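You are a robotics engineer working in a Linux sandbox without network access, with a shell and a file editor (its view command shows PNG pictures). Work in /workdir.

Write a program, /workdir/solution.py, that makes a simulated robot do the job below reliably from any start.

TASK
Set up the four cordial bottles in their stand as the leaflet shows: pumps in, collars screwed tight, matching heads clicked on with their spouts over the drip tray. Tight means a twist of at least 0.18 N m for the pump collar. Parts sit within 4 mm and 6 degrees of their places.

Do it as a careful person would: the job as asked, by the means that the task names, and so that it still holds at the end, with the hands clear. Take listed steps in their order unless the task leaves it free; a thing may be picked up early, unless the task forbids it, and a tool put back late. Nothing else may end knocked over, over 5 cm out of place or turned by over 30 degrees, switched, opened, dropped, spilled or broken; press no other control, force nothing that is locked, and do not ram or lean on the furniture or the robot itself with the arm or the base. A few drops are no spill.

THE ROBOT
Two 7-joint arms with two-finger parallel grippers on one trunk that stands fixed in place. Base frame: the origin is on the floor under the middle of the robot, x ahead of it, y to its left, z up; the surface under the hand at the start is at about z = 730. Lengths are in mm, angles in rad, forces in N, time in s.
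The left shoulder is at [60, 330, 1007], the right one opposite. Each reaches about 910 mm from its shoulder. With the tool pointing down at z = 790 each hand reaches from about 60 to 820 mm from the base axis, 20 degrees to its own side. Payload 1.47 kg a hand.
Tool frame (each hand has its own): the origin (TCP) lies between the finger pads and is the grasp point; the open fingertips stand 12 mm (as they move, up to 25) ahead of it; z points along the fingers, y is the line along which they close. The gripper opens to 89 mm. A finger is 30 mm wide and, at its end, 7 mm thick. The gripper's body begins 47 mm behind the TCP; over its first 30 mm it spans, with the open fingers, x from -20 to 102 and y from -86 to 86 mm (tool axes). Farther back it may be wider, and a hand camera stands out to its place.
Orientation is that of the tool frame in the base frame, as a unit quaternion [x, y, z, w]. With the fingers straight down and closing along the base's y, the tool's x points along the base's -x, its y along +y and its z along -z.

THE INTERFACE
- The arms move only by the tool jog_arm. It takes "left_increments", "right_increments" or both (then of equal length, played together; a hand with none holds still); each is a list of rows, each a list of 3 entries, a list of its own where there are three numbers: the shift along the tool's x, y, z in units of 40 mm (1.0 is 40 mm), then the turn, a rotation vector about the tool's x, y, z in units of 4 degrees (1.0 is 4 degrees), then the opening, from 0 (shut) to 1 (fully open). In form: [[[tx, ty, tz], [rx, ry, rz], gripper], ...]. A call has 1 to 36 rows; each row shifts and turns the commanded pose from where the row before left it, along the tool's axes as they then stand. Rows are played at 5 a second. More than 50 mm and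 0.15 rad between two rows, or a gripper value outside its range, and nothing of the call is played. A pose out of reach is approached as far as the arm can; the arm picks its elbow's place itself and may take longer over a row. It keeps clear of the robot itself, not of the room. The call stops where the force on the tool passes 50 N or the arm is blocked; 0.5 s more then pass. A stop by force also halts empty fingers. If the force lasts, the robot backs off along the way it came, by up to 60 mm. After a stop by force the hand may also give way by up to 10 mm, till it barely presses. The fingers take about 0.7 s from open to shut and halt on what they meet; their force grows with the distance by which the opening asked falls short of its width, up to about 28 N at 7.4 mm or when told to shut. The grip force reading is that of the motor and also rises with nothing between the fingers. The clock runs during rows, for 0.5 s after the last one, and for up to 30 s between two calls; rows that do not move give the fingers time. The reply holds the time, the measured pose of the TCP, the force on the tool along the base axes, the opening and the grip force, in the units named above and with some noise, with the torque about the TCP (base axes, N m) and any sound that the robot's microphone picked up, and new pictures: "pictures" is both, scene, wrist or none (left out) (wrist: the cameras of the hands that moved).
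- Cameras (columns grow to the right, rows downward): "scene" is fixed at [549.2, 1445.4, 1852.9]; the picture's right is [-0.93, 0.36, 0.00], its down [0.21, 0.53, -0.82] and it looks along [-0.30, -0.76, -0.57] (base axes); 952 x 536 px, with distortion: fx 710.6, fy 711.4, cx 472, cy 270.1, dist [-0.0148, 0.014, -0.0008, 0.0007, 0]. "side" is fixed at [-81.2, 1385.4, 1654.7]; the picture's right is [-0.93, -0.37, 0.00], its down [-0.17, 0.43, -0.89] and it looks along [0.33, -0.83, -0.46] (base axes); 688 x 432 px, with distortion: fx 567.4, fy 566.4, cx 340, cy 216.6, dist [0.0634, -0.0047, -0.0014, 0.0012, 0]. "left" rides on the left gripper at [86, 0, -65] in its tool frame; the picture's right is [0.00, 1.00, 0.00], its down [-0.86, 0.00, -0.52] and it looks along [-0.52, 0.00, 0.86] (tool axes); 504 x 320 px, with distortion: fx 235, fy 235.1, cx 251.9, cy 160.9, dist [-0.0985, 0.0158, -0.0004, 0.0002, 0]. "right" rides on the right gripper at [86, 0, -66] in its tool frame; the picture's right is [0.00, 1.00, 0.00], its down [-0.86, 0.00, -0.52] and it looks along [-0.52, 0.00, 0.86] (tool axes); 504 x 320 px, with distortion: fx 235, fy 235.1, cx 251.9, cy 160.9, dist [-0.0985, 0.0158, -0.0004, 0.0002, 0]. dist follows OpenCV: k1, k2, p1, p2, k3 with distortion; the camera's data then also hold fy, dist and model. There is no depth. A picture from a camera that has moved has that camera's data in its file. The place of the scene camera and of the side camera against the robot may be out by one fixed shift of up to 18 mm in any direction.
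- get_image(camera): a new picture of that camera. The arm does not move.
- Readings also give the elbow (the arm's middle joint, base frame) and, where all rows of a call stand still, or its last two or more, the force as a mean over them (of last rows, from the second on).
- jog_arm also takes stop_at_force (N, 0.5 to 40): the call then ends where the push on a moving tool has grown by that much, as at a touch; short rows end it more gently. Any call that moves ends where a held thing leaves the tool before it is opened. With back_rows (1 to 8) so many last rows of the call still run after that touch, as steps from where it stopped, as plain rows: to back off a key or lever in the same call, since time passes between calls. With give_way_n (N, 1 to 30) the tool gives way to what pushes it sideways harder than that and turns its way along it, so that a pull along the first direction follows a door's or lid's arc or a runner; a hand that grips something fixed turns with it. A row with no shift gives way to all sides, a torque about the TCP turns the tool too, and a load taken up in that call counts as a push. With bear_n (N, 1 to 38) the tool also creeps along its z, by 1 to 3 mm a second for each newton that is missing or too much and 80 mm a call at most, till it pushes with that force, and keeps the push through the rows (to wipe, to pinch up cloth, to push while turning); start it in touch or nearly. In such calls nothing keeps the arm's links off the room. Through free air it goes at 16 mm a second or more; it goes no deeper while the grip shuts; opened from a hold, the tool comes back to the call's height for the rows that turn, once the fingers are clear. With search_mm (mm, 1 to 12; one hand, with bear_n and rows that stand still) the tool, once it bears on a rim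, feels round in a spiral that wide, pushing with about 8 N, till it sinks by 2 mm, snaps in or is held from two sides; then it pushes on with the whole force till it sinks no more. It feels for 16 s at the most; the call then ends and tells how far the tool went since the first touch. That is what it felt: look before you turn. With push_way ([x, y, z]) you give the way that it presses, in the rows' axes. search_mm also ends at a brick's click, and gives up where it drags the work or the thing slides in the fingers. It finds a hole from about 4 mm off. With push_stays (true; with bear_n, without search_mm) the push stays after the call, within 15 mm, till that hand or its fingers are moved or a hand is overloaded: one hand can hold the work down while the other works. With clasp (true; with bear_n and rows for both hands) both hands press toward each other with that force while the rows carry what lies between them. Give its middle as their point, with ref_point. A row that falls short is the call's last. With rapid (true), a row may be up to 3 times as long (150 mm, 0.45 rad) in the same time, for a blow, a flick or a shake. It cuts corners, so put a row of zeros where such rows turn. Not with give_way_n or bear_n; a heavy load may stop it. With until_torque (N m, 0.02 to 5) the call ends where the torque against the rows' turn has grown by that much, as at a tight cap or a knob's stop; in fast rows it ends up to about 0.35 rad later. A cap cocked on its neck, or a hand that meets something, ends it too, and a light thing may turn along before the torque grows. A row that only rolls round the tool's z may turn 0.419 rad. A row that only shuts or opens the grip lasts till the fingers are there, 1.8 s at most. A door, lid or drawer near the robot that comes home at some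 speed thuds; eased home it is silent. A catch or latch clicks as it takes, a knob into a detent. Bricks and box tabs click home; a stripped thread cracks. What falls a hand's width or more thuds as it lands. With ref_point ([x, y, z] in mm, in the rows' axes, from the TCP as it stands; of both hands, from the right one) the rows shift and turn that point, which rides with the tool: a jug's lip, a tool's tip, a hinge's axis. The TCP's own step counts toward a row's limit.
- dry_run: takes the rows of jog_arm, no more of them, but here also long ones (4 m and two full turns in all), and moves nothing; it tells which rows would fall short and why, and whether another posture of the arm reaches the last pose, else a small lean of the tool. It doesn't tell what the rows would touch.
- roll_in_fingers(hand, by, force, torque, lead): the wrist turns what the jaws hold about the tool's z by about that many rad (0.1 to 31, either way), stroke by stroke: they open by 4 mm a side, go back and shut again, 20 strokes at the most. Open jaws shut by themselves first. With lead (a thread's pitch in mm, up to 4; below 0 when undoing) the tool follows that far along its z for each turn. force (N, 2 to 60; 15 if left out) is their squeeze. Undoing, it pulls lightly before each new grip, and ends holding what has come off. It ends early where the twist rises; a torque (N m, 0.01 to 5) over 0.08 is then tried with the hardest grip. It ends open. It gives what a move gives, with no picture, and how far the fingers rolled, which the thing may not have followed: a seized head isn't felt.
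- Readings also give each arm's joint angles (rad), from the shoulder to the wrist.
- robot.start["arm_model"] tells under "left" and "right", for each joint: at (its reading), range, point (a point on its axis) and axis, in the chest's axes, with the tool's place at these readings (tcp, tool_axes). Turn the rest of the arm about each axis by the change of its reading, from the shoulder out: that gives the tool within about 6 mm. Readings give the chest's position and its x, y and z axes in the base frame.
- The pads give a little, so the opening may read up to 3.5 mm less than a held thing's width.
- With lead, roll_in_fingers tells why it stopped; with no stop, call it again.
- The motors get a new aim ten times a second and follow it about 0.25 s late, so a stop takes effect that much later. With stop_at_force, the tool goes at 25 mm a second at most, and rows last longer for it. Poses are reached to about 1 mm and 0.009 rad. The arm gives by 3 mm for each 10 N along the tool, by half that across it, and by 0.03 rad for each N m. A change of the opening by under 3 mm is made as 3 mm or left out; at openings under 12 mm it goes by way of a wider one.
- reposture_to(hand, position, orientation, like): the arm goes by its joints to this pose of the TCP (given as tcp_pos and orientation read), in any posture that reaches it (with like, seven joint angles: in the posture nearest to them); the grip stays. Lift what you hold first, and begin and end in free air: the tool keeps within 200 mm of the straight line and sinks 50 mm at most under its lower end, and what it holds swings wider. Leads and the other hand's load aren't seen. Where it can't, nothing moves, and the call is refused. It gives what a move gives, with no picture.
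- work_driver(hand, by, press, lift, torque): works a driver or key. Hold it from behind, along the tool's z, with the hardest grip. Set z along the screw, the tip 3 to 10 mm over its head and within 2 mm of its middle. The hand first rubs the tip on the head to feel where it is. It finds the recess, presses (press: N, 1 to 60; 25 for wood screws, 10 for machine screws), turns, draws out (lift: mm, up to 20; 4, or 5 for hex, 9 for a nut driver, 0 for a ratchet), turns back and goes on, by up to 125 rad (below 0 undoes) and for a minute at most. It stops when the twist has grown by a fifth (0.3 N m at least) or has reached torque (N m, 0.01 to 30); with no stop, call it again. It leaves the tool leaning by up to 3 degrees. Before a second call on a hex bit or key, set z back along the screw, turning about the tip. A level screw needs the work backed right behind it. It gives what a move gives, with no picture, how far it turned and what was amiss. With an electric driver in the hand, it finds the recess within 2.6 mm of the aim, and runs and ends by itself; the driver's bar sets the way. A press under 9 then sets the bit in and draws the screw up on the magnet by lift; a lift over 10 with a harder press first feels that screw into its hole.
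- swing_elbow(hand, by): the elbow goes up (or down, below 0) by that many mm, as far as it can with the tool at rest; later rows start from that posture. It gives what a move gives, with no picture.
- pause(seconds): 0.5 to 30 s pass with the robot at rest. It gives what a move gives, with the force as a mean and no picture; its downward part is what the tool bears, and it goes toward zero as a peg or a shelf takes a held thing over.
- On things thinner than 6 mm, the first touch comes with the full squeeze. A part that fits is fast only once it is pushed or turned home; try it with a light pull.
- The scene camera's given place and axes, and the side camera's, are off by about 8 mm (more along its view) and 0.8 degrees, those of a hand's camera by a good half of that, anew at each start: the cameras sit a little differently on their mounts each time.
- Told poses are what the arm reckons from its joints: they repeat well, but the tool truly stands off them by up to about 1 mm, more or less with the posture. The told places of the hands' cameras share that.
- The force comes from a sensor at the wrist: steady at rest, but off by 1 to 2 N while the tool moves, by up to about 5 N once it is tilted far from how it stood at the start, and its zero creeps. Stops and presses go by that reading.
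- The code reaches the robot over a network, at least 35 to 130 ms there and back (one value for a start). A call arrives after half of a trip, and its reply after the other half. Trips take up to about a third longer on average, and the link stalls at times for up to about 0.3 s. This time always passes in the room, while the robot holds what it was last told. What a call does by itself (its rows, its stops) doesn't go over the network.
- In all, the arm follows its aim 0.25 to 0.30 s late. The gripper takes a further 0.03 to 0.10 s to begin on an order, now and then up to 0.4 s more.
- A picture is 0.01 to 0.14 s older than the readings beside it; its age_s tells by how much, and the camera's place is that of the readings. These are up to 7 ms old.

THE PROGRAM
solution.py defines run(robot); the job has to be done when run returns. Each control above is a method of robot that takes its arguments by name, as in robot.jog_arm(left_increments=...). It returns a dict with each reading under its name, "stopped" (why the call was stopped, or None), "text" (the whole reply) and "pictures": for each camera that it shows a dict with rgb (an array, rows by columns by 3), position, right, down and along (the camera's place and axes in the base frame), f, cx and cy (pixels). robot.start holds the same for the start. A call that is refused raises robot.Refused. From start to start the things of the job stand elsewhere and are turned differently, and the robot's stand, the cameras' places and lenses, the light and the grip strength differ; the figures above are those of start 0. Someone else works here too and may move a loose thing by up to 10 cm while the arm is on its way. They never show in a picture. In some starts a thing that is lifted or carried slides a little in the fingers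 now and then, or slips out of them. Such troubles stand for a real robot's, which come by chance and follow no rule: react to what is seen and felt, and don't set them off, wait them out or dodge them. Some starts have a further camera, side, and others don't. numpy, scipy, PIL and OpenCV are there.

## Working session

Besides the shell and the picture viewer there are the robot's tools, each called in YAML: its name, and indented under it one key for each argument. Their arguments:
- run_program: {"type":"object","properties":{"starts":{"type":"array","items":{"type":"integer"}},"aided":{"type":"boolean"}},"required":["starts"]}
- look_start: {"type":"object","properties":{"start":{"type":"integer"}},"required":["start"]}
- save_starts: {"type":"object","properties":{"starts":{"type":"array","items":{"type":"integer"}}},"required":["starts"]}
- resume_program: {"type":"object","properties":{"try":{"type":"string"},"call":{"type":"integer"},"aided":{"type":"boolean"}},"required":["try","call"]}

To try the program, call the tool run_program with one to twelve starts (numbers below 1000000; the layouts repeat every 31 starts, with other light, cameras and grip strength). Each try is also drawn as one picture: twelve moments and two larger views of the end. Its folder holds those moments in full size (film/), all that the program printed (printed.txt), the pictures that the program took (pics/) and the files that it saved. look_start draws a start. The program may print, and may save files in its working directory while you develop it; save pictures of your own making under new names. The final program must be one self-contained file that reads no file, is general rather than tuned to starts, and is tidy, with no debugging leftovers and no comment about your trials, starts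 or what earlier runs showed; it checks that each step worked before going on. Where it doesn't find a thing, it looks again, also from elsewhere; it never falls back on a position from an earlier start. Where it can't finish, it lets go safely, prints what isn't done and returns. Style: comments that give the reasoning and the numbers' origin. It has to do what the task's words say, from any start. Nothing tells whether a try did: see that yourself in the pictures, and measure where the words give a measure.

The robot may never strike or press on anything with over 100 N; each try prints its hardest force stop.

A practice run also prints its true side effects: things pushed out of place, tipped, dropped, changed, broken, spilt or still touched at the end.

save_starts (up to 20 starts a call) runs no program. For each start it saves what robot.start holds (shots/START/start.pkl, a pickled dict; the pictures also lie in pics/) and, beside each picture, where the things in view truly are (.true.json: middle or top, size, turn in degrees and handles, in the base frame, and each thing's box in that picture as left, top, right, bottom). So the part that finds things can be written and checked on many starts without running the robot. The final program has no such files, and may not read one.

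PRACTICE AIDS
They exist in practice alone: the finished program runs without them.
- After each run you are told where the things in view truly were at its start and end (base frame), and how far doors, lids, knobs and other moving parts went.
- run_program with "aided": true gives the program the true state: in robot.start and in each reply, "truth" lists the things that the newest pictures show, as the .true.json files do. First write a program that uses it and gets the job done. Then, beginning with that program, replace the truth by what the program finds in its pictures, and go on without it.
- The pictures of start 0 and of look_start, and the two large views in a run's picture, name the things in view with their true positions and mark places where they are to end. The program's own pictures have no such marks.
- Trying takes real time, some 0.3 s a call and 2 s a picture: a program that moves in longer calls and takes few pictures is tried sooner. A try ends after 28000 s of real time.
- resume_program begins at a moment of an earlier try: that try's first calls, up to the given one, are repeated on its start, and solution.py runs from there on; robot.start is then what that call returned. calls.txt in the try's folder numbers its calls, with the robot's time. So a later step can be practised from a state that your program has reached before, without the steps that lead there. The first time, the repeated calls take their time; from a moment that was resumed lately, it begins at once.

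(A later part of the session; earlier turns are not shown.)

```bash
cd /workdir && cat src/p3_arm.py
```

```text
# ---------------------------------------------------------------- the arms

OPEN = 89.0


class Mishap(Exception):
    """A step did not go as expected. After a new look round it can be tried again."""


class Arm:
    def __init__(self, robot, readings, side):
        self.robot, self.readings, self.side = robot, readings, side
        model = robot.start["arm_model"][side]
        chest = shift(*readings["chest position"])
        chest[:3, :3] = np.transpose(readings["chest axes"])
        self.zero, self.limits = np.array(model["at"]), np.array(model["range"])
        self.pivots = apply(chest, np.array(model["point"]))
        self.axes = model["axis"] / norm(model["axis"])[:, None] @ chest[:3, :3].T
        self.tool = chest @ shift(*model["tcp"])
        self.tool[:3, :3] @= Rotation.from_matrix(np.transpose(model["tool_axes"])).as_matrix()
        self.opening = OPEN                 # as last asked for
        self.load = self.grasp = None       # the held thing, and how it was taken
        self.hold = None                    # its pose in the tool frame
        self.mount = self.gain = None       # the camera's pose there, and its white balance

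    @property
    def pose(self):
        pose = shift(*self.read("tcp_pos"))
        pose[:3, :3] = Rotation.from_quat(self.read("orientation")).as_matrix()
        return pose

    @property
    def width(self):
        return float(self.read("gripper_width"))

    def read(self, name):
        return np.array(self.readings[f"{self.side}_{name}"])

    def call(self, control, **arguments):
        try:
            reply = getattr(self.robot, control)(**arguments)
        except self.robot.Refused as refusal:
            raise Mishap(f"the {self.side} arm refused a move: {refusal}") from refusal
        self.readings.update(reply)
        if self.load:
            self.load.pose = self.pose @ self.hold
        return reply

    def jog(self, pose, **options):
        """A straight line. It is reckoned from the measured pose, so a move that goes on
        the way the last one went also takes out the joints' slack."""
        move = to_step(inv(self.pose) @ pose)
        count = int(max(norm(move[:3]) / 20, norm(move[3:]) / 0.1)) + 1
        step, twist = move[:3] / count, move[3:] / count
        rows = [[(Rotation.from_rotvec(-twist * done).apply(step) / 40).tolist(),
                 (np.degrees(twist) / 4).tolist(), self.opening / OPEN] for done in range(count)]
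        return self.call("jog_arm", **{f"{self.side}_increments": rows}, **options)

    def grip(self, opening):
        self.opening = min(float(opening), OPEN)
        self.jog(self.pose)

    def swing(self, pose, joints):
        reply = self.call("reposture_to", hand=self.side, position=pose[:3, 3].tolist(),
                          orientation=Rotation.from_matrix(pose[:3, :3]).as_quat().tolist(),
                          like=joints.tolist())
        if reply["stopped"]:
            raise Mishap(f"the {self.side} arm was stopped on its way: {reply['stopped']}")

    def snapshot(self):
        """A picture, and the hand as it stood then."""
        return self.jog(self.pose, pictures="wrist")["pictures"][self.side], self.hand()

    def hand(self):
        return Thing("hand", hand_shape(round(self.width)), pose=self.pose)

    def forward(self, joints):
        """For rows of joint angles the tool's pose, and each joint's point and axis."""
        pose, pivots, axes = np.tile(np.eye(4), (len(joints), 1, 1)), [], []
        for angle, pivot, axis in zip((joints - self.zero).T[..., None, None], self.pivots, self.axes):
            pivots.append(apply(pose, pivot[None])[:, 0])
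            axes.append(pose[:, :3, :3] @ axis)
            twist = np.zeros((4, 4))
            twist[:3] = np.c_[np.cross(np.eye(3), axis), np.cross(pivot, axis)]
            pose = pose @ (np.eye(4) + np.sin(angle) * twist + (1 - np.cos(angle)) * (twist @ twist))
        return pose @ self.tool, np.stack(pivots, 1), np.stack(axes, 1)

    def solve(self, poses):
        """Joint angles for the poses, and which are in reach. The third joint stays at
        zero: that keeps the elbow high above the table and away from the trunk."""
        poses = np.array(poses)
        joints = np.tile([0, 0.1, 0, 1.5, 0, 1.2, 0.0], (len(poses), 1))
        wanted = poses[:, :3, 3] - 200 * poses[:, :3, 2] - self.pivots[0]
        now = self.forward(joints[:1])[0][0, :3, 3] - self.pivots[0]
        joints[:, 0] = (np.arctan2(wanted[:, 1], wanted[:, 0]) - np.arctan2(now[1], now[0])) * self.axes[0, 2]
        free = [0, 1, 3, 4, 5]
        for _ in range(16):
            tool, pivots, axes = self.forward(joints)
            slope = np.dstack([np.cross(axes, tool[:, None, :3, 3] - pivots) / 300,
                               np.cross(axes, tool[:, None, :3, 2])])[:, free]
            miss = np.hstack([(poses - tool)[:, :3, 3] / 300, (poses - tool)[:, :3, 2]])
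            step = np.linalg.solve(slope @ np.swapaxes(slope, 1, 2) + 1e-3 * np.eye(5), slope @ miss[..., None])
            joints[:, free] += np.clip(step[..., 0], -0.3, 0.3)
        joints[:, 6] = np.arctan2((np.cross(tool[:, :3, 0], poses[:, :3, 0]) * axes[:, 6]).sum(1),
                                  (tool[:, :3, 0] * poses[:, :3, 0]).sum(1))
        stretch = norm(pivots[:, 5] - pivots[:, 0])
        slack = norm(pivots[:, 3] - pivots[:, 0]) + norm(pivots[:, 5] - pivots[:, 3]) - stretch
        within = (joints > self.limits[:, 0] + 0.12) & (joints < self.limits[:, 1] - 0.12)
        # Neither stretched out straight, nor folded against the robot itself.
        return joints, (norm(miss) < 1e-3) & within.all(1) & (slack > 6) & (stretch > 230) \
            & (pivots[:, 5, 0] > 190)


# ---------------------------------------------------------------- the scene

COLOURS = ("teal", "green", "red", "yellow")    # the leaflet's order: mint, lime, cherry, lemon
SEEN = 0.28         # things agree with their pictures by 0.35 to 0.7, look-alikes by under 0.25


def tool_at(x, y, z, yaw, lean=0.0):
    """A tool pose; with a lean above zero the fingers point away from the camera's side."""
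    return shift(x, y, z) @ turn("z", yaw) @ turn("y", -lean) @ DOWN


# Poses above everything on the table that show all of it in reach, from three sides.
LOOKOUTS = {"left": [(400, 120, 1080, 0, -10), (500, 230, 1070, 270), (480, 200, 1080, 90),
                     (400, 420, 1090, 345, -10)],
            "right": [(480, -130, 1060, 270), (480, -180, 1060, 90), (480, -450, 1050, 90),
                      (540, -330, 1050, 30, -10), (400, -420, 1070, 15, -12)]}


class Scene:
    """What is known of the table, and moving and looking about in it."""

    def __init__(self, robot):
        readings = dict(robot.start)
        self.arms = [Arm(robot, readings, side) for side in ("left", "right")]
        self.stand, self.rack = Thing("stand", STAND, "brown"), Thing("pump rack", RACK, "edge")
        self.bottles = {c: Thing(f"{c} bottle", BOTTLE, c) for c in COLOURS}
        self.pumps = [Thing("pump", PUMP, "white") for _ in COLOURS]
        self.collars = [Thing("collar", COLLAR, "black") for _ in COLOURS]
        self.heads = {c: Thing(f"{c} head", HEAD, c) for c in COLOURS}
        self.leaflet = Thing("leaflet", LEAFLET, "white")
        self.things = [self.stand, self.rack, self.leaflet,
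                       *self.bottles.values(), *self.pumps, *self.heads.values(), *self.collars]

    def other_arm(self, arm):
        return self.arms[arm is self.arms[0]]

    def known(self, *but):
        return [thing for thing in self.things if thing.pose is not None and thing not in but]

    def move(self, thing, pose):
        """Note a thing's new pose; what sits on it goes along."""
        for rider in self.known():
            if rider.base is thing:
                self.move(rider, pose @ inv(thing.pose) @ rider.pose)
        thing.pose = pose

    # ---- keeping clear

    def obstacles(self, arm):
        return self.known(arm.load) + [self.other_arm(arm).hand()]

    @staticmethod
    def gaps(points, obstacles, far=40.0):
        """For each row of points, its least distance to the obstacles, up to `far`."""
        flat = points.reshape(-1, 3)
        least, low, high = np.full(len(flat), far), flat.min(0) - far, flat.max(0) + far
        for thing in obstacles:
            corners = apply(thing.pose, thing.shape.points)
            if (corners.min(0) < high).all() and (corners.max(0) > low).all():
                local = apply(inv(thing.pose), flat)
                near = ((local > thing.shape.low - far) & (local < thing.shape.high + far)).all(1)
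                least[near] = np.minimum(least[near], thing.shape.gap(local[near]))
        return least.reshape(points.shape[:-1]).min(-1)

    def clearance(self, arm, joints, width, obstacles):
        """The room round the hand and the forearm (55 thick from its middle) in these
        postures. The mats' height is known well, so the fingertips may come closer to it.
        Far to the side of the things there may be a wall."""
        tool, pivots, _ = arm.forward(joints)
        hand = apply(tool, hand_shape(round(width)).skin)
        forearm = np.hstack([np.linspace(pivots[:, 3], pivots[:, 5], 8, axis=1), pivots[:, 5:],
                             apply(tool, np.array([(0, 0, -200), (0, 0, -245)]))])
        sides = [-350, 350] + [thing.middle[1] for thing in self.known()]
        return np.min([self.gaps(hand, obstacles), 4 * (hand[..., 2].min(1) - MAT - 2),
                       self.gaps(forearm, obstacles, 95.0) - 55, forearm[..., 2].min(1) - MAT - 55,
                       forearm[..., 1].min(1) - min(sides) + 150, max(sides) + 150 - forearm[..., 1].max(1)], 0)

    def room(self, arm, joints):
        """The room round the arm as it is now, and round its load."""
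        obstacles = self.obstacles(arm)
        room = self.clearance(arm, joints, arm.width, obstacles)
        if arm.load:
            load = apply(arm.forward(joints)[0] @ arm.hold, arm.load.shape.skin)
            room = np.min([room, self.gaps(load, obstacles), load[..., 2].min(1) - MAT], 0)
        return room

    @staticmethod
    def hidden(point, eyes, obstacles):
        return np.max([thing.nearness(point, eyes, 3) for thing in obstacles], 0) > 1

    def route(self, arm, target):
        """Postures to swing through. Swings keep 15 mm clear, except near the two ends,
        and going sideways low down costs extra, since things there may have been moved."""
        ends = [arm.pose, target]
        poses = [target]
        for end in ends:
            inward = (arm.pivots[0] - end[:3, 3]) * (1, 1, 0)
            poses += [raised(raised(end, back, inward / norm(inward)), rise) for back in (0, 60, 130)
                      for rise in np.unique(np.clip(1100 - end[2, 3], 0, (60, 130, 220)))]
        joints, reached = arm.solve(poses)
        if not reached[0]:
            raise Mishap(f"a pose is out of the {arm.side} arm's reach")
        nodes = np.vstack([arm.read("joint angles"), joints[reached]])
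        marks = hand_shape(round(arm.width)).points[::40]
        if arm.load:
            marks = np.vstack([marks, apply(arm.hold, arm.load.shape.points[::20])])

        def trail(a, b, count):
            return apply(arm.forward(np.linspace(nodes[a], nodes[b], count))[0], marks)

        def cost(a, b):
            points = trail(a, b, 9)
            sideways = norm(np.diff(points[..., :2], axis=0)).mean(1)
            low = ramp(points[..., 2].min(1), 930, 860)
            return 40 + 30 * abs(nodes[a] - nodes[b]).max() + norm(np.diff(points, axis=0)).mean(1).sum() \
                + 1.5 * sideways @ (low[1:] + low[:-1])

        def free(a, b):
            length = norm(np.diff(trail(a, b, 9), axis=0)).max(1).sum()
            gone = np.linspace(0, length, int(length / 12) + 3)
            needed = np.minimum(15, np.minimum(spare[a] + 0.1 * gone, spare[b] + 0.1 * gone[::-1]))
            return (self.room(arm, np.linspace(nodes[a], nodes[b], len(gone))) > needed).all()

        spare = np.r_[np.minimum(self.room(arm, nodes[:2]) - 3, 6), np.full(len(nodes), 15)]
        queue, closed = [(0.0, [0])], set()
        while queue:
            spent, path = heapq.heappop(queue)
            if path[-1] in closed or len(path) > 1 and not free(*path[-2:]):
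                continue
            if path[-1] == 1:
                return nodes[path[1:]]
            closed.add(path[-1])
            for node in set(range(len(nodes))) - closed:
                heapq.heappush(queue, (spent + cost(path[-1], node), path + [node]))
        raise Mishap(f"the {arm.side} arm has no free way")

    def travel(self, arm, target):
        path = self.route(arm, target)
        for pose, joints in zip([*arm.forward(path)[0][:-1], target], path):
            arm.swing(pose, joints)

    def park(self, arm):
        """Wait at the last lookout, on the arm's own side."""
        home = tool_at(*LOOKOUTS[arm.side][-1])
        if norm(arm.pose[:3, 3] - home[:3, 3]) > 10:
            self.travel(arm, home)

    # ---- looking

    def view(self, arm):
        """A new view. What the hand holds is checked in it, and then masked out."""
        picture, hand = arm.snapshot()
        view = View(picture, hand.pose @ arm.mount, [hand], arm.gain)
        if arm.load:
            self.check_hold(arm, view)
            view = View(picture, view.pose, [hand, arm.load], arm.gain)
        return view

    def check_hold(self, arm, view):
        """Between flat pads a part can slide along them, swivel on them and roll.
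        That it has done so is believed only if the picture agrees clearly better."""
        part = arm.load
        if arm.width < arm.grasp.width / 2:
            raise Mishap(f"the {part.name} has slipped out of the fingers")
        frame, others = part.pose @ arm.grasp.frame, self.obstacles(arm)
        best = fitted(part, [view], frame, (1, 0.2, 0, 0, 0, 0.02), others, 8)
        score = agreement(best, [view], others) + 0.06
        starts = [(0, 0, 0)] if score > 0.5 else itertools.product((0, -6, 6), (0, -6, 6), (0, -15, 15))
        for x, z, swivel in starts:
            guess = part.at(frame @ shift(x, 0, z) @ turn("y", swivel) @ inv(arm.grasp.frame))
            guess = fitted(guess, [view], frame, (4, 0.2, 4, 0, 0.1, 0.1), others, 13)
            if agreement(guess, [view], others) > max(score, SEEN):
                best, score = guess, agreement(guess, [view], others)
        dev_hold(arm, view, part, best, others)  #DEV
        part.pose, arm.hold = best.pose, inv(arm.pose) @ best.pose

    def look_at(self, arm, point, like, apart):
        """A close view of a point past the fingers, with the hand turned as nearly as it
        can be like the given pose. The things `apart` are the ones to be looked at."""
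        turns = [shift(*-like[:3, 3]) @ like]
        turns += [tool_at(0, 0, 0, yaw, lean) for yaw in range(0, 360, 30) for lean in (0, -30)]
        options = list(itertools.product(turns, (140, 170, 200, 240, 290)))
        poses = np.array([shift(*point) @ turned_by @ shift(*-(arm.mount @ (0, -0.2 * far, far, 1))[:3])
                          for turned_by, far in options])
        joints, reached = arm.solve(poses)
        eyes = (poses @ arm.mount)[:, :3, 3]
        cost = np.array([far + 100 * norm(to_step(inv(like) @ turned_by)[3:]) for turned_by, far in options])
        cost += 300 * (self.hidden(point, eyes, self.known(arm.load, *apart)) | (eyes[:, 2] < point[2] + 100))
        cost[~reached | (self.room(arm, joints) < 15)] = np.inf
        if cost.min() == np.inf:
            raise Mishap(f"the {arm.side} hand finds no place to look from")
        self.travel(arm, poses[cost.argmin()])
        return self.view(arm)

    def tour(self, arm):
        """Views from the arm's lookouts. The first tour also calibrates the camera,
        for which the fingers are shown at several openings."""
        shots, widths = [], []
        for lookout, opening in zip(LOOKOUTS[arm.side], (20, 50, OPEN, OPEN, OPEN)):
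            self.travel(arm, tool_at(*lookout))
            if not arm.load:
                arm.grip(opening)
            picture, hand = arm.snapshot()
            shots.append((picture, [hand, arm.load.at(arm.load.pose)] if arm.load else [hand]))
            widths.append(arm.width)

        def views():
            return [View(picture, near[0].pose @ arm.mount, near, arm.gain) for picture, near in shots]

        if arm.mount is None:
            camera = shift(*picture["position"])
            camera[:3, :3] = Rotation.from_matrix(
                np.transpose([picture[axis] for axis in ("right", "down", "along")])).as_matrix()
            arm.mount = inv(hand.pose) @ camera
            arm.gain = white_balance(views())
            arm.mount = calibrate([View(shot[0], arm.mount, [], arm.gain) for shot in shots], widths, arm.mount)
        return views()

    def survey(self):
        """Look over the whole table, check each thing's place and search for the missing."""
        first = self.stand.pose is None
        self.park(self.arms[1])
        tours = {arm: self.tour(arm) for arm in self.arms}
        views = sum(tours.values(), [])
        for things in [self.things[:2], self.things[:2], self.things] if first else []:
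            self.take_stock(things, views)
            for arm, tour in tours.items():
                arm.mount = true_up(tour, self.known(self.leaflet), arm.mount)
        self.take_stock(self.things, views)
        return views

    def take_stock(self, things, views):
        for thing in things:
            loose = thing.base is not self.stand and not any(arm.load is thing for arm in self.arms)
            if thing.pose is not None and loose and not self.refit(thing, views):
                if thing is self.stand:
                    self.find(thing, views)
                else:
                    thing.pose = thing.base = None
        for thing in things:
            if thing.pose is None:
                self.find(thing, views)

    def refit(self, thing, views, rise=3.0):
        """Correct a thing's pose, and tell whether the views bear it out. The stand and the
        rack are fitted with all that sits in them, which itself has about 1 mm of play."""
        group = [thing] + [rider for rider in self.known() if rider.base is thing]
        others = self.known(*group, *(arm.load for arm in self.arms))
        if thing.base:
            guesses = [fitted(thing, views, thing.pose, (1, 1, 0, 0, 0, 0.03), others, 4)]
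        elif len(group) > 1:
            motion = fit([(view, group) for view in views], thing.pose, (5, 5, 0, 0, 0, 0.05), others)
            guesses = [member.at(motion @ member.pose) for member in group]
            others += guesses
        else:       # a collar's two ends look much the same, so both are tried
            ends = [shift()] + [shift(z=COLLAR.high[2]) @ turn("y", 180)] * (thing.shape is COLLAR)
            guesses = [settle(thing.at(thing.pose @ end), views, others, 8, rise) for end in ends]
        scores = [agreement(guess, views, others) for guess in guesses]
        seen = guesses[0 if len(group) > 1 else np.argmax(scores)]
        if len(views) < 5: dev_fit("refit", thing, seen, scores, views, others)  #DEV
        if max(scores) > SEEN:
            self.move(thing, seen.pose)
        return max(scores) > SEEN

    def find(self, thing, views):
        others = self.known(thing)
        twins = [other for other in others if other.shape is thing.shape]

        def best(found):
            return max([(0, None)] + [
                (score, pose) for score, pose in found
                if all(norm(thing.at(pose).middle - twin.middle) > 22 for twin in twins)], key=lambda f: f[0])

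        score = 0
        if thing.shape is PUMP and self.rack.pose is not None:
            slots = [thing.at(self.rack.pose @ shift(x, 0, 8)) for x in SLOT_X]
            score, pose = best((agreement(slot, views, others), slot.pose) for slot in slots)
            thing.base = self.rack if score > SEEN else None
        if score <= SEEN:
            score, pose = best(search(thing, views, others, 4 if thing.shape is COLLAR else 1))
            score -= 0.12 * (thing.shape is PUMP)       # a mat's edge can pass for a lying pump
        if score > SEEN and thing.pose is not None:
            self.move(thing, pose)
        elif score > SEEN:
            thing.pose = pose
```

```bash
cd /workdir && cat src/p4_hands.py
```

```text
# ---------------------------------------------------------------- grasping

# The tool's pose in the part's frame; `frame` has y across the pads and z along the part.
Grasp = collections.namedtuple("Grasp", "cost width pose frame by_foot")
# The tool's pose on a part, and the direction that it comes from and leaves in.
Stance = collections.namedtuple("Stance", "cost arm grasp tool way", defaults=[None] * 4)
NO_STANCE = Stance(np.inf)

# Bands that the pads can take: frame, width, lower and upper end, turns of the hand.
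# Parts that lie the wrong way up are taken by the foot, which leaves their top to the other hand.
FOOT = turn("y", 180)
BANDS = {BOTTLE: [(shift(), 52, 85, 114, [0])],
         PUMP: [(shift(), 15, 127, 142, [0])],
         COLLAR: [(shift(), 35.6, 5, 19, [0]), (FOOT, 35.6, -8, 0, [0])],
         HEAD: [(shift(), 25.6, 11, 25, [90, 270, 70, 110, 250, 290]), (FOOT, 21.5, -7, 0, range(0, 360, 30))],
         STAND: [(shift(y=POCKET_Y), 16, 40, 56, [90, 270])],       # the wall between two pockets
         RACK: [(shift(), 30, 112, 130, [0])]}
ALIKE = {BOTTLE: 90, PUMP: 20, COLLAR: 15, HEAD: 360, STAND: 360, RACK: 180}    # turns that change nothing
DEPTH = {BOTTLE: 40, PUMP: 122, COLLAR: 48, HEAD: 11}       # from first overlap to the seat
GAPE = 16           # how much wider than a part the fingers open
HOVER = 65
TOUCH = 6           # N; the reading is off by up to 2 while the arm moves


def cheapest(stances):
    return min(stances, key=lambda stance: stance.cost, default=NO_STANCE)


def distance(shape, pose, other):
    """The most that a point on the shape differs between two poses."""
    return norm(apply(pose, shape.points) - apply(other, shape.points)).max()


@functools.lru_cache(None)
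def grasps(shape):
    """Ways to hold a shape, plainest first. The hand may lean about the line that it closes
    along, or stand back; the pads' lowest corner never passes the band's lower end."""
    found = []
    for origin, width, low, high, spins in BANDS[shape]:
        by_foot, half = origin is FOOT, (high - low) / 2
        for spin, lean, back in itertools.product(spins, (0, -15, 15, -30, 30, -45, -60, -75, -90),
                                                  (0,) if by_foot else (0, 3, 6)):
            sine, cosine = np.sin(np.radians(lean)), np.cos(np.radians(lean))
            x = (14.6 - half) * sine        # a pad is 29.2 wide and ends 1.4 short of the tip
            height = low + max(half, half * cosine + (14.6 - abs(x)) * abs(sine))
            frame = origin @ shift(z=height) @ turn("z", spin)
            pose = frame @ tool_at(0, 0, 0, 0, lean) @ shift(-x, 0, 1.4 + half - back - tip_of(width))
            cost = max(lean / 3, -lean / 5) + 1.5 * back + abs(wrap(spin, 90)) / 10
            if shape is not HEAD or hand_shape(round(width + 4)).gap(apply(inv(pose), shape.skin)).min() > 1:
                found.append(Grasp(cost, width, pose, frame, by_foot))
    return sorted(found, key=lambda grasp: grasp.cost)


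class Hands(Scene):
    """Taking things, and bringing them into a hold that suits the place they go to."""

    def __init__(self, robot):
        super().__init__(robot)
        self.spots = []     # where parts have stood level, so that another can be set there

    def stance(self, arm, grasp, part, pose, rise=HOVER, slanted=False, obstacles=None):
        """The best way to have the hand on a part at that pose, with a straight way of
        `rise` to it: from above or, if it may be `slanted`, along the fingers."""
        if obstacles is None:
            obstacles = self.known(part)
        tools = [pose @ turn("z", spin) @ grasp.pose for spin in range(0, 360, ALIKE[part.shape])]
        options = [(tool, UP) for tool in tools if tool[2, 2] < 0.1]
        options += [(tool, -tool[:3, 2]) for tool in tools if slanted and -0.99 < tool[2, 2] < 0.1]
        if not options:
            return NO_STANCE
        poses = np.array([[raised(tool, h, way) for h in np.linspace(0, rise, 5)] for tool, way in options])
        joints, reached = arm.solve(poses.reshape(-1, 4, 4))
        joints = joints.reshape(-1, 5, 7)
        usable = np.flatnonzero(reached.reshape(-1, 5).all(1) & (np.ptp(joints[..., 6], axis=1) < 1))
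        room = np.full(len(options), 12.0)
        for level in range(5):
            if len(usable):
                room[usable] = np.minimum(
                    room[usable], self.clearance(arm, joints[usable, level], grasp.width + GAPE, obstacles))
                usable = usable[room[usable] > 2.5]
        top = part.at(pose).middle + 0.4 * part.shape.high[2] * max(pose[2, 2], 0) * UP
        cost = (12 - room) ** 2 / 6 + 0.3 * abs(joints[:, 0, 6]) \
            + 10 * self.hidden(top, (poses[:, 3] @ arm.mount)[:, :3, 3], obstacles)
        return cheapest(Stance(cost[i], arm, grasp, *options[i]) for i in usable)

    def placing(self, arm, grasp, part, goal):
        return NO_STANCE if grasp.by_foot else self.stance(arm, grasp, part, goal, DEPTH[part.shape] + 25)

    def plan(self, part, pose, goal=None, detours=True, limit=np.inf):
        """How to take a part at that pose so that it gets to the goal most simply: straight
        there, or else by way of the table or of the other hand."""
        best = Stance(limit)
        seated = pose[2, 3] > MAT + 4 and tilt_of(pose) < 10
        rise = max(HOVER, seated * (DEPTH.get(part.shape, 0) + 15))
        for grasp, arm in itertools.product(grasps(part.shape), self.arms):
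            if grasp.cost + 60 * grasp.by_foot >= best.cost:
                continue
            stance = self.stance(arm, grasp, part, pose, rise, not seated)
            cost = grasp.cost + stance.cost
            if goal is not None and cost < best.cost:
                detour = 60 if grasp.by_foot else 20 if grasp.pose[2, 2] < -0.4 else np.inf
                cost += min(self.placing(arm, grasp, part, goal).cost,
                            detour if detours and part.shape is not PUMP else np.inf)
            if cost < best.cost:
                best = stance._replace(cost=cost)
        return best if best.arm else NO_STANCE

    def review(self, part, views):
        """Correct a loose part's pose from close views. They come from one side only,
        so its height stays as the look round gave it."""
        if part.base:
            self.refit(part.base, views)
        before = part.middle
        if not self.refit(part, views, 0.1) or norm(part.middle - before) > 8:
            raise Mishap(f"the {part.name} is not where it was")

    def take(self, part, stance, review):
        """Close the fingers on a part, looking twice on the way. False if the part
        turns out to lie so differently that the grasp has to be chosen anew."""
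        _, arm, grasp, tool, way = stance
        planned, views = part.pose, []
        on_part = inv(planned) @ tool
        arm.grip(grasp.width + GAPE)
        self.travel(arm, raised(tool, HOVER, way))
        for height in (28, 0):
            views.append(self.view(arm))
            review(part, views)
            aim = part.pose @ on_part
            if norm(to_step(inv(tool) @ aim) * (1, 1, 1, 70, 70, 40)) > 8:
                arm.jog(raised(tool, HOVER, way))
                return False
            arm.jog(raised(aim, height, way), stop_at_force=TOUCH)
            if norm((arm.pose - raised(aim, height, way))[:3, 3]) > 3.5:
                arm.jog(raised(tool, HOVER, way))
                raise Mishap(f"the fingers met something on their way to the {part.name}")
        arm.grip(0)
        if abs(arm.width - grasp.width) > 3:
            arm.grip(0)         # the fingers start late now and then
        if abs(arm.width - grasp.width) > 3:
            arm.grip(max(arm.width, grasp.width) + GAPE)
            arm.jog(raised(aim, HOVER, way))
            raise Mishap(f"the fingers did not close on the {part.name}")
        # The pads have centred and squared the part; in the other ways it is as last seen.
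        arm.hold = from_step(to_step(inv(arm.pose) @ aim) * (1, 0, 1, 0, 1, 0)) @ inv(grasp.pose)
        arm.load, arm.grasp, part.base = part, grasp, None
        return True

    @staticmethod
    def let_go(arm, way=UP):
        arm.load = None
        arm.grip(arm.grasp.width + GAPE)
        arm.jog(raised(arm.pose, 36, way))

    def slide(self, thing, by):
        """Draw the stand or the rack a little way along the table."""
        for _ in range(3):
            stance = self.plan(thing, thing.pose)
            if stance.arm:
                self.park(self.other_arm(stance.arm))
                if self.take(thing, stance, self.review):
                    stance.arm.jog(shift(*by) @ stance.arm.pose, stop_at_force=20)
                    return self.let_go(stance.arm)
        raise Mishap(f"the {thing.name} could not be drawn nearer")

    def pick(self, part, goal):
        stance = self.plan(part, part.pose, goal)
        if not stance.arm:
            raise Mishap(f"no hand can get at the {part.name}")
        arm = stance.arm
        self.park(self.other_arm(arm))
        if self.take(part, stance, self.review):
            seated = part.pose[2, 3] > MAT + 4 and tilt_of(part.pose) < 10
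            if not seated and abs(part.pose[2, 2]) > 0.999:
                self.spots.append(np.r_[part.pose[:2, 3], apply(part.pose, part.shape.points)[:, 2].min()])
            if arm.jog(raised(arm.pose, max(HOVER, seated * (DEPTH[part.shape] + 15)), stance.way))["stopped"]:
                raise Mishap(f"lifting the {part.name} failed")
            self.view(arm)

    def set_down(self, arm, goal):
        """Stand the held part on a free spot, turned so that it can go to the goal from there."""
        part, best = arm.load, NO_STANCE
        for spot, yaw in itertools.product(self.spots, range(0, ALIKE[part.shape], 45)):
            pose = shift(*spot) @ turn("z", yaw_of(goal) + yaw)
            if best.cost > 4 and self.gaps(apply(pose, part.shape.skin)[None], self.known(part))[0] > 20:
                stance = self.stance(arm, arm.grasp, part, pose)
                if stance.cost < best.cost:
                    onward = min(self.plan(part, pose, goal, False, min(best.cost - stance.cost, 20)).cost, 50)
                    best = cheapest([best, stance._replace(cost=stance.cost + onward)])
        if not best.arm:
            raise Mishap(f"there is no place to set the {part.name} down")
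        self.park(self.other_arm(arm))
        self.travel(arm, raised(best.tool, HOVER))
        self.view(arm)
        tool = best.tool @ inv(arm.grasp.pose) @ inv(arm.hold)
        arm.jog(raised(tool, 35))
        arm.jog(raised(tool, -3), stop_at_force=TOUCH / 2)
        self.let_go(arm)

    def hand_over(self, giver, goal):
        """Hold the part out level between the two arms, for the other hand to take its top."""
        part, taker, best, offer = giver.load, self.other_arm(giver), NO_STANCE, None
        toward = turn("x", -90 if giver.side == "right" else 90)
        poses = np.array([shift(x, 0, 1040) @ toward @ turn("z", roll) @ inv(giver.hold)
                          for x in (420, 500) for roll in range(0, 360, 30)])
        joints, reached = giver.solve(poses)
        for tool in poses[reached & (self.room(giver, joints) > 15)]:
            obstacles = self.known(part) + [giver.hand().at(tool)]
            for grasp in grasps(part.shape):
                if grasp.cost < min(best.cost, 10) and grasp.pose[2, 2] < -0.99:
                    stance = self.stance(taker, grasp, part, tool @ giver.hold, HOVER, True, obstacles)
                    if grasp.cost + stance.cost < best.cost:
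                        best, offer = stance._replace(cost=grasp.cost + stance.cost), tool
        if not best.arm:
            raise Mishap(f"the hands cannot pass the {part.name}")

        def review(part, views):
            others = self.known(part) + [giver.hand()]
            seen = fitted(part, views, shift(*part.middle), [2] * 3 + [0.02] * 3, others)
            dev_fit("offer", part, seen, [agreement(seen, views, others)], views, others)  #DEV
            part.pose = seen.pose

        self.park(taker)
        self.travel(giver, offer)
        self.view(giver)
        if self.take(part, best._replace(way=-best.tool[:3, 2]), review):
            self.let_go(giver, -giver.pose[:3, 2])
            self.park(giver)
            self.view(taker)

    def fetch(self, part, goal):
        """Get a part into a hand that can set it at the goal, and give the stance for that."""
        for _ in range(10):
            arm = next((arm for arm in self.arms if arm.load is part), None)
            if arm is None:
                self.pick(part, goal)
            elif arm.grasp.by_foot:
                self.hand_over(arm, goal)
            else:
                stance = self.placing(arm, arm.grasp._replace(pose=inv(arm.hold)), part, goal)
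                if stance.arm:
                    return stance
                self.set_down(arm, goal)
        raise Mishap(f"the {part.name} could not be got into a good hold")
```

```bash
cd /workdir && cat src/p5_job.py src/dev.py build.py ld.py
```

```text
# ---------------------------------------------------------------- the job

HEIGHT = {BOTTLE: 0, PUMP: 20, COLLAR: 128, HEAD: 171.5}    # of each foot, over the bottle's
THREAD = 6          # a collar's travel: two turns of 3 mm
TIGHT = 0.25        # N m: the 0.18 asked for, with a margin for the sensor


class Job(Hands):
    def __init__(self, robot):
        super().__init__(robot)
        self.pockets = {}                                   # colour: x along the stand
        self.stacks = {colour: [] for colour in COLOURS}    # the parts fitted so far
        self.tight = set()

    def read_labels(self, views):
        """Each pocket has its cordial's colour on a label above the tray. Where the labels
        show too poorly to say otherwise, the leaflet's order holds."""
        votes = 0.1 * np.eye(4)
        for view, (number, x) in itertools.product(views, enumerate(POCKET_X)):
            points = apply(self.stand.pose, np.array(
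                [(x + along, -12, z) for along in range(-24, 25, 6) for z in range(32, 49, 4)]))
            if apply(inv(self.stand.pose), view.eye[None])[0, 1] < -100:
                pixels = view.project(points)[None]
                seen = sample(view.clear, pixels) * ~self.hidden(view.eye, points, self.known(self.stand))
                votes[number] += [np.mean(seen * sample(view.mask(colour), pixels)) for colour in COLOURS]
        log("labels", votes.round(2).tolist())  #DEV
        order = max(itertools.permutations(range(4)), key=lambda order: votes[range(4), order].sum())
        self.pockets = {COLOURS[colour]: x for colour, x in zip(order, POCKET_X)}

    def seat(self, shape, colour):
        """Where a part belongs: on the axis of the two below it, and square with the stand."""
        pose = self.stand.pose @ shift(self.pockets[colour], POCKET_Y, POCKET_FLOOR)
        below = [part for part in self.stacks[colour] if HEIGHT[part.shape] < HEIGHT[shape]][-2:]
        if below:
            pose[:3, 3] = np.mean([part.pose[:3, 3] - HEIGHT[part.shape] * UP for part in below], 0)
        return raised(pose, HEIGHT[shape] + THREAD * (shape is COLLAR and colour not in self.tight))

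    def sight(self, colour, views):
        """Correct the poses of the stand and of what is in this pocket from close views."""
        if not any([self.refit(thing, views) for thing in [self.stand] + self.stacks[colour]]):
            raise Mishap("the stand is not where it was")

    def bring_in_reach(self):
        """Screwing needs an upright hand, which reaches 700 from its shoulder at the collars'
        height. A stand too far off for that is drawn nearer, by less than the 50 allowed."""
        ways = [min(((arm.pivots[0] - self.seat(BOTTLE, colour)[:3, 3]) * (1, 1, 0) for arm in self.arms), key=norm)
                for colour in COLOURS]
        way = max(ways, key=norm)
        if norm(way) > 700:
            self.slide(self.stand, way / norm(way) * min(norm(way) - 690, 42))

    def install(self, part, colour):
        """Fetch a part, set it into its seat, and see that it stays there."""
        stance = self.fetch(part, self.seat(part.shape, colour))
        arm, stack, depth = stance.arm, self.stacks[colour], DEPTH[part.shape]
        spin = inv(self.seat(part.shape, colour)) @ stance.tool @ arm.hold

        def tool(height):
            return raised(self.seat(part.shape, colour) @ spin @ inv(arm.hold), height)

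        def left():
            return arm.pose[2, 3] - tool(0)[2, 3]

        self.park(self.other_arm(arm))
        mouth = self.seat(part.shape, colour)[:3, 3] + (depth - 20 * (len(stack) > 1)) * UP
        views = [self.look_at(arm, mouth, stance.tool, [self.stand] + stack)]
        self.sight(colour, views)
        self.travel(arm, tool(depth + 25))
        for attempt in range(3):
            arm.jog(tool(depth + 12))
            views.append(self.view(arm))
            self.sight(colour, views)
            for height in (9, 6, 4):
                arm.jog(tool(depth + height), stop_at_force=TOUCH)
            weight = arm.read("force")
            arm.jog(tool(-6), stop_at_force=TOUCH)
            log("  down: left %.1f" % left(), "lateral", (arm.pose - tool(0))[:2, 3].round(1), "F", arm.read("force") - weight)  #DEV
            if part.shape is HEAD:
                home = self.click(arm, tool(0), weight)
            else:
                if left() > 6 and attempt:
                    arm.jog(arm.pose, bear_n=8, search_mm=4, push_way=(-arm.pose[2, :3]).tolist())
                home = left() < 3.5
            if home:
                break
            arm.jog(raised(arm.pose, depth + 25 - left()))
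            views = []
        else:
            raise Mishap(f"the {part.name} does not go into its seat")
        self.ease_off(arm, weight)
        self.let_go(arm)
        self.confirm(arm, part, colour)

    @staticmethod
    def click(arm, seated, weight):
        """Press a head down its stem till it snaps, which takes up to some 35 N. The arm bends
        aside by 0.1 mm for each N, so each step also steers it back over the stem."""
        for _ in range(40):
            aside = (seated - arm.pose)[:2, 3]
            reply = arm.jog(shift(*0.6 * aside, -1.5) @ arm.pose)
            if "snap" in reply["text"] or "click" in reply["text"]:
                return True
            if reply["stopped"] or norm(arm.read("force") - weight) > 43 or arm.pose[2, 3] < seated[2, 3] - 6:
                break
        return False

    @staticmethod
    def ease_off(arm, weight):
        """Take the push off before letting go, or the hand would spring down."""
        pressed = arm.pose
        for _ in range(5):
            push = (arm.read("force") - weight)[2]
            if push < 4:
                break
            arm.jog(shift(*(pressed - arm.pose)[:2, 3], min(push / 2.5, 5)) @ arm.pose)

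    def confirm(self, arm, part, colour):
        """Look at a part that was just let go; if it sits as it should, it counts as fitted."""
        views, others = [self.view(arm)], self.known(part)
        seen = fitted(part, views, shift(*part.middle), (2, 2, 0.3, 0.01, 0.01, 0.05), others)
        score = agreement(seen, views, others)
        dev_fit("confirm", part, seen, [score], views, others)  #DEV
        seat, top = self.seat(part.shape, colour), (0, 0, part.shape.high[2], 1)
        log("  confirm off", ((seen.pose - seat) @ top)[:3].round(1), "yaw %.1f" % wrap(yaw_of(seen.pose) - yaw_of(seat), ALIKE[part.shape]))  #DEV
        if score < SEEN * 0.7 or norm((seen.pose - seat) @ top) > 5:
            raise Mishap(f"the {part.name} did not stay in its seat")
        part.pose = shift(*(seen.pose @ top)[:2], seat[2, 3]) @ turn("z", yaw_of(seen.pose))
        part.base = self.stand
        self.stacks[colour].append(part)

    def tighten(self, colour):
        collar = self.stacks[colour][2]
        stances = [self.stance(arm, grasps(COLLAR)[0], collar, collar.pose, 50) for arm in self.arms]
        stance = cheapest(s._replace(cost=s.cost + norm((s.tool - s.arm.pose)[:3, 3]) / 50) for s in stances if s.arm)
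        if not stance.arm:
            raise Mishap(f"no hand can stand upright over the {colour} bottle's collar")
        arm, on_collar, views = stance.arm, inv(collar.pose) @ stance.tool, []
        self.park(self.other_arm(arm))
        arm.grip(stance.grasp.width + GAPE)
        self.travel(arm, raised(stance.tool, 50))
        for height in (20, 0):
            views.append(self.view(arm))
            self.sight(colour, views)
            if arm.jog(raised(collar.pose @ on_collar, height), stop_at_force=TOUCH)["stopped"]:
                raise Mishap("the fingers met something on their way to a collar")
        reply = arm.call("roll_in_fingers", hand=arm.side, by=20, force=20, torque=TIGHT, lead=3)
        arm.grip(stance.grasp.width + GAPE)
        arm.jog(raised(arm.pose, 50))
        if "torque asked for" not in (reply["stopped"] or ""):
            raise Mishap(f"the {colour} bottle's collar did not come tight: {reply['stopped']}")
        collar.pose = raised(collar.pose, -THREAD)
        self.sight(colour, [self.view(arm)])
        self.tight.add(colour)

    def choose(self, parts, colour):
        """Of parts that are all alike, the one in hand or the easiest to fit next."""
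        loose = [part for part in parts if part.pose is not None and part.base is not self.stand]
        if not loose:
            raise Mishap(f"no {parts[0].name} is to be seen")
        best, cost = loose[0], np.inf
        for part in loose:
            if any(arm.load is part for arm in self.arms) or len(parts) == 1:
                return part
            plan = self.plan(part, part.pose, self.seat(part.shape, colour), limit=cost)
            if plan.arm:
                best, cost = part, plan.cost
        return best

    def put_bottle(self, colour):
        self.install(self.choose([self.bottles[colour]], colour), colour)

    def put_pump(self, colour):
        self.install(self.choose(self.pumps, colour), colour)

    def screw_collar(self, colour):
        if len(self.stacks[colour]) == 2:
            self.install(self.choose(self.collars, colour), colour)
        self.tighten(colour)

    def click_head(self, colour):
        self.install(self.choose([self.heads[colour]], colour), colour)

    def recover(self):
        for arm in self.arms:
            if arm.load and arm.width < arm.grasp.width / 2:
                arm.load.pose = None
                arm.load = None
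        self.survey()

    def work(self):
        views = self.survey()
        self.read_labels(views)
        self.bring_in_reach()
        order = sorted(COLOURS, key=lambda colour: -norm(self.seat(BOTTLE, colour)[:3, 3] - self.arms[1].pivots[0]))
        mishaps = 0
        for step in (self.put_bottle, self.put_pump, self.screw_collar, self.click_head):
            waiting = list(order)
            while waiting:
                try:
                    step(waiting[0])
                    waiting.pop(0)
                except Mishap as mishap:
                    print(mishap)
                    log("MISHAP", mishap)  #DEV
                    mishaps += 1
                    if mishaps > 3:
                        return
                    if not any(arm.load for arm in self.arms):
                        waiting.append(waiting.pop(0))
                    self.recover()
        for arm in self.arms:
            self.park(arm)


def run(robot):
    Job(robot).work()


# ================= DEV ONLY
import pickle, time, traceback
_LOG = open("log.txt", "w"); _S = {"n": 0, "pic": 0, "t": 0.0, "truth": None, "job": None}
np.set_printoptions(suppress=True, linewidth=200, legacy="1.25")
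def log(*a):
    print("[%d %.0fs]" % (_S["n"], _S["t"]), *a, file=_LOG, flush=True)
def ps(p):
    return "None" if p is None else "(%.1f %.1f %.1f y%.1f t%.1f)" % (*p[:3, 3], yaw_of(p), tilt_of(p))
def st(p):
    s = to_step(p); return "[%.1f %.1f %.1f | %.1f %.1f %.1f]" % (*s[:3], *np.degrees(s[3:]))
def terr(thing):
    names = {STAND: "bottle stand", BOTTLE: "cordial bottle", PUMP: "pump", COLLAR: "pump collar", HEAD: "pump head"}
    T = [t for t in _S["truth"] or [] if t["name"] == names.get(thing.shape)]
    if not T: return ""
    c = apply(thing.pose, np.array([(0, -22.5 * (thing.shape is HEAD), thing.shape.high[2] / 2)]))[0]
    t = min(T, key=lambda t: norm(c - t["centre"]))
    return "ERR %s tilt %d" % ((c - t["centre"]).round(1), t["tilt"]) if norm(c - t["centre"]) < 40 else "ERR far"
def overlay(v, t, others, size=300):
    pts = outline(t, v, others)[0]
    px = v.project(pts if len(pts) > 5 else apply(t.pose, t.shape.points)); lo, hi = px.min(0), px.max(0)
    s = min(max(hi - lo) * 1.15 + 24, 600); c0 = (lo + hi) / 2 - s / 2; k = size / s
    im = cv2.warpAffine(np.clip(v.rgb[:, :, ::-1], 0, 1) ** 0.75, np.array([[k, 0, -k * c0[0]], [0, k, -k * c0[1]]]), (size, size), flags=cv2.INTER_CUBIC)
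    im = np.uint8(np.clip(im, 0, 1) * 255)
    for q in (v.project(pts) - c0) * k:
        cv2.circle(im, tuple(np.int32(np.clip(q, -1e4, 1e4) * 16).tolist()), 8, (255, 0, 255), -1, cv2.LINE_AA, 4)
    return im
def dev_fit(tag, part, g, scores, views, others):
    _S["pic"] += 1
    log("  %s#%d %s" % (tag, _S["pic"], part.name), ps(g.pose), "d", (g.middle - part.middle).round(1), "agr", np.round(scores, 2), terr(g))
    cv2.imwrite("o%03d.jpg" % _S["pic"], overlay(views[-1], g, others))
def dev_hold(arm, view, part, best, others):
    _S["pic"] += 1
    log("  hold#%d %s" % (_S["pic"], part.name), "change", st(inv(part.pose @ arm.grasp.frame) @ best.pose @ arm.grasp.frame),
        "vs nominal", st(inv(arm.pose @ inv(arm.grasp.pose) @ arm.grasp.frame) @ best.pose @ arm.grasp.frame), "agr %.2f" % agreement(best, [view], others), terr(best))
    cv2.imwrite("o%03d.jpg" % _S["pic"], overlay(view, best, others))
_call = Arm.call
def _dcall(self, control, **k):
    r = _call(self, control, **k); _S["n"] += 1; _S["t"] = r["time"]
    if r.get("truth"): _S["truth"] = r["truth"]
    if r.get("pictures"):
        P = dict(r["pictures"][self.side]); P["rgb"] = cv2.imencode(".png", np.asarray(P["rgb"], np.uint8))[1]; J = _S["job"]
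        pickle.dump(dict(P=P, side=self.side, pose=self.pose, w=self.width, mount=self.mount, gain=self.gain, truth=r.get("truth"),
                         things=[t.pose for t in J.things], load=J.things.index(self.load) if self.load else None,
                         grasp=tuple(self.grasp) if self.grasp else None), open("s%04d.pkl" % _S["n"], "wb"))
    ex = [l for l in r["text"].split("\n") if not l.startswith(("left_", "right_", "chest", "time", "head pan", "truth", "left joints", "right joints"))]
    opts = {a: b for a, b in k.items() if a in ("stop_at_force", "bear_n", "search_mm", "by")}
    print("[%d %.0fs]      ." % (_S["n"], _S["t"]), self.side[0], control[:4], opts or "", ps(self.pose @ DOWN), "w", self.width, "F", self.read("force"), "T", self.read("ft_torque"), " | ".join(ex)[:260], file=_LOG, flush=True)
    return r
Arm.call = _dcall
def _wrap(cls, name, before=None, after=None):
    f = getattr(cls, name)
    def g(self, *a, **k):
        if before: log(name.upper(), before(self, *a, **k))
        r = f(self, *a, **k)
        if after: after(self, r, *a)
        return r
    setattr(cls, name, g)
def _stance(s):
    return "none" if not s.arm else "%s cost %.1f grasp %.1f foot %d tool %s way %s" % (s.arm.side, s.cost, s.grasp.cost, s.grasp.by_foot, ps(s.tool @ DOWN), s.way.round(2))
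def _stock(self, views):
    for t in self.things:
        log("   stock", t.name, ps(t.pose), "" if t.pose is None else "agr %.2f %s" % (agreement(t, views, self.known(t)), terr(t)))
_wrap(Scene, "survey", None, _stock)
_wrap(Hands, "take", lambda s, p, stance, r: p.name + " " + _stance(stance))
_wrap(Hands, "fetch", None, lambda s, r, *a: log("PLACE", _stance(r)))
for _n in ("set_down", "hand_over", "slide"): _wrap(Hands, _n, lambda *a: "")
_wrap(Job, "install", lambda s, p, c: "%s -> %s cpu %.0f" % (p.name, c, time.process_time()))
_wrap(Job, "tighten", lambda s, c: c)
_init = Job.__init__
def _dinit(self, robot):
    _S["job"] = self; _init(self, robot)
Job.__init__ = _dinit
_run = run
def run(robot):
    try:
        _run(robot)
    except Exception:
        log(traceback.format_exc()); print(traceback.format_exc()[-400:])
    log("END cpu %.0f" % time.process_time())
import sys,glob
dev='dev' in sys.argv
s=''.join(open(f).read() for f in sorted(glob.glob('/workdir/src/p[0-9]*.py')))
if dev: s+=open('/workdir/src/dev.py').read()+''.join(open(f).read() for f in sys.argv[2:])
else: s=''.join(l for l in s.splitlines(True) if not l.rstrip().endswith('#DEV'))
open('/workdir/solution.py','w').write(s);compile(s,'solution.py','exec');print(len(s.splitlines()),'lines')
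# offline access to dev-run shots
import os;os.environ["OMP_NUM_THREADS"]=os.environ["OPENBLAS_NUM_THREADS"]="1"
import pickle,glob,time,sys
exec(open('/workdir/dv.py').read().replace('p[12]*','p[1-9]*'))
np.set_printoptions(suppress=True, linewidth=200, legacy="1.25")
def log(*a): print(*a)
def dev_fit(*a): pass
def dev_hold(*a): pass
def blank():
    return [Thing("stand", STAND, "brown"), Thing("pump rack", RACK, "edge"),Thing("leaflet", LEAFLET, "white")]+[Thing(c+" bottle",BOTTLE,c) for c in COLS]+[Thing("pump",PUMP,"white") for c in COLS]+[Thing(c+" head",HEAD,c) for c in COLS]+[Thing("collar",COLLAR,"black") for c in COLS]
def shot(run,n,load=True):
    d=glob.glob(f'/workdir/runs/{run}')[0];D=pickle.load(open(f'{d}/s{n:04d}.pkl','rb'))
    if D['mount'] is None:
        for f in sorted(glob.glob(d+'/s0*.pkl')):
            E=pickle.load(open(f,'rb'))
            if E['side']==D['side'] and E['mount'] is not None: D['mount'],D['gain']=E['mount'],E['gain'];break
    P=D['P'];P['rgb']=cv2.imdecode(P['rgb'],1);T=blank()
    for t,p in zip(T,D['things']): t.pose=p
    hand=Thing('hand',hand_shape(round(D['w'])),None,D['pose'])
    v=View(P,D['pose']@D['mount'],[hand]+([T[D['load']]] if load and D['load'] is not None else []),D['gain'])
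    v.D=D;v.T=T;v.true=true_things(D['truth']) if D['truth'] else [];v.n=n;v.hand=hand
    return v
def shots(run): return [int(f[-8:-4]) for f in sorted(glob.glob(glob.glob(f'/workdir/runs/{run}')[0]+'/s[0-9]*.pkl'))]
def ps(p): return "None" if p is None else "(%.1f %.1f %.1f y%.1f t%.1f)" % (*p[:3, 3], yaw_of(p), tilt_of(p))
if __name__=='__main__':
    # ld.py run k [t|b|n] n n n
    ims=[]
    for n in sys.argv[4:]:
        v=shot(sys.argv[1],int(n));ims.append(draw(v,{'t':v.true,'b':[t for t in v.T if t.pose is not None],'n':[]}[sys.argv[3]],float(sys.argv[2])))
    mont(ims,'/workdir/v/a.png',2 if len(ims)<5 else 3,1,sys.argv[4:])
```

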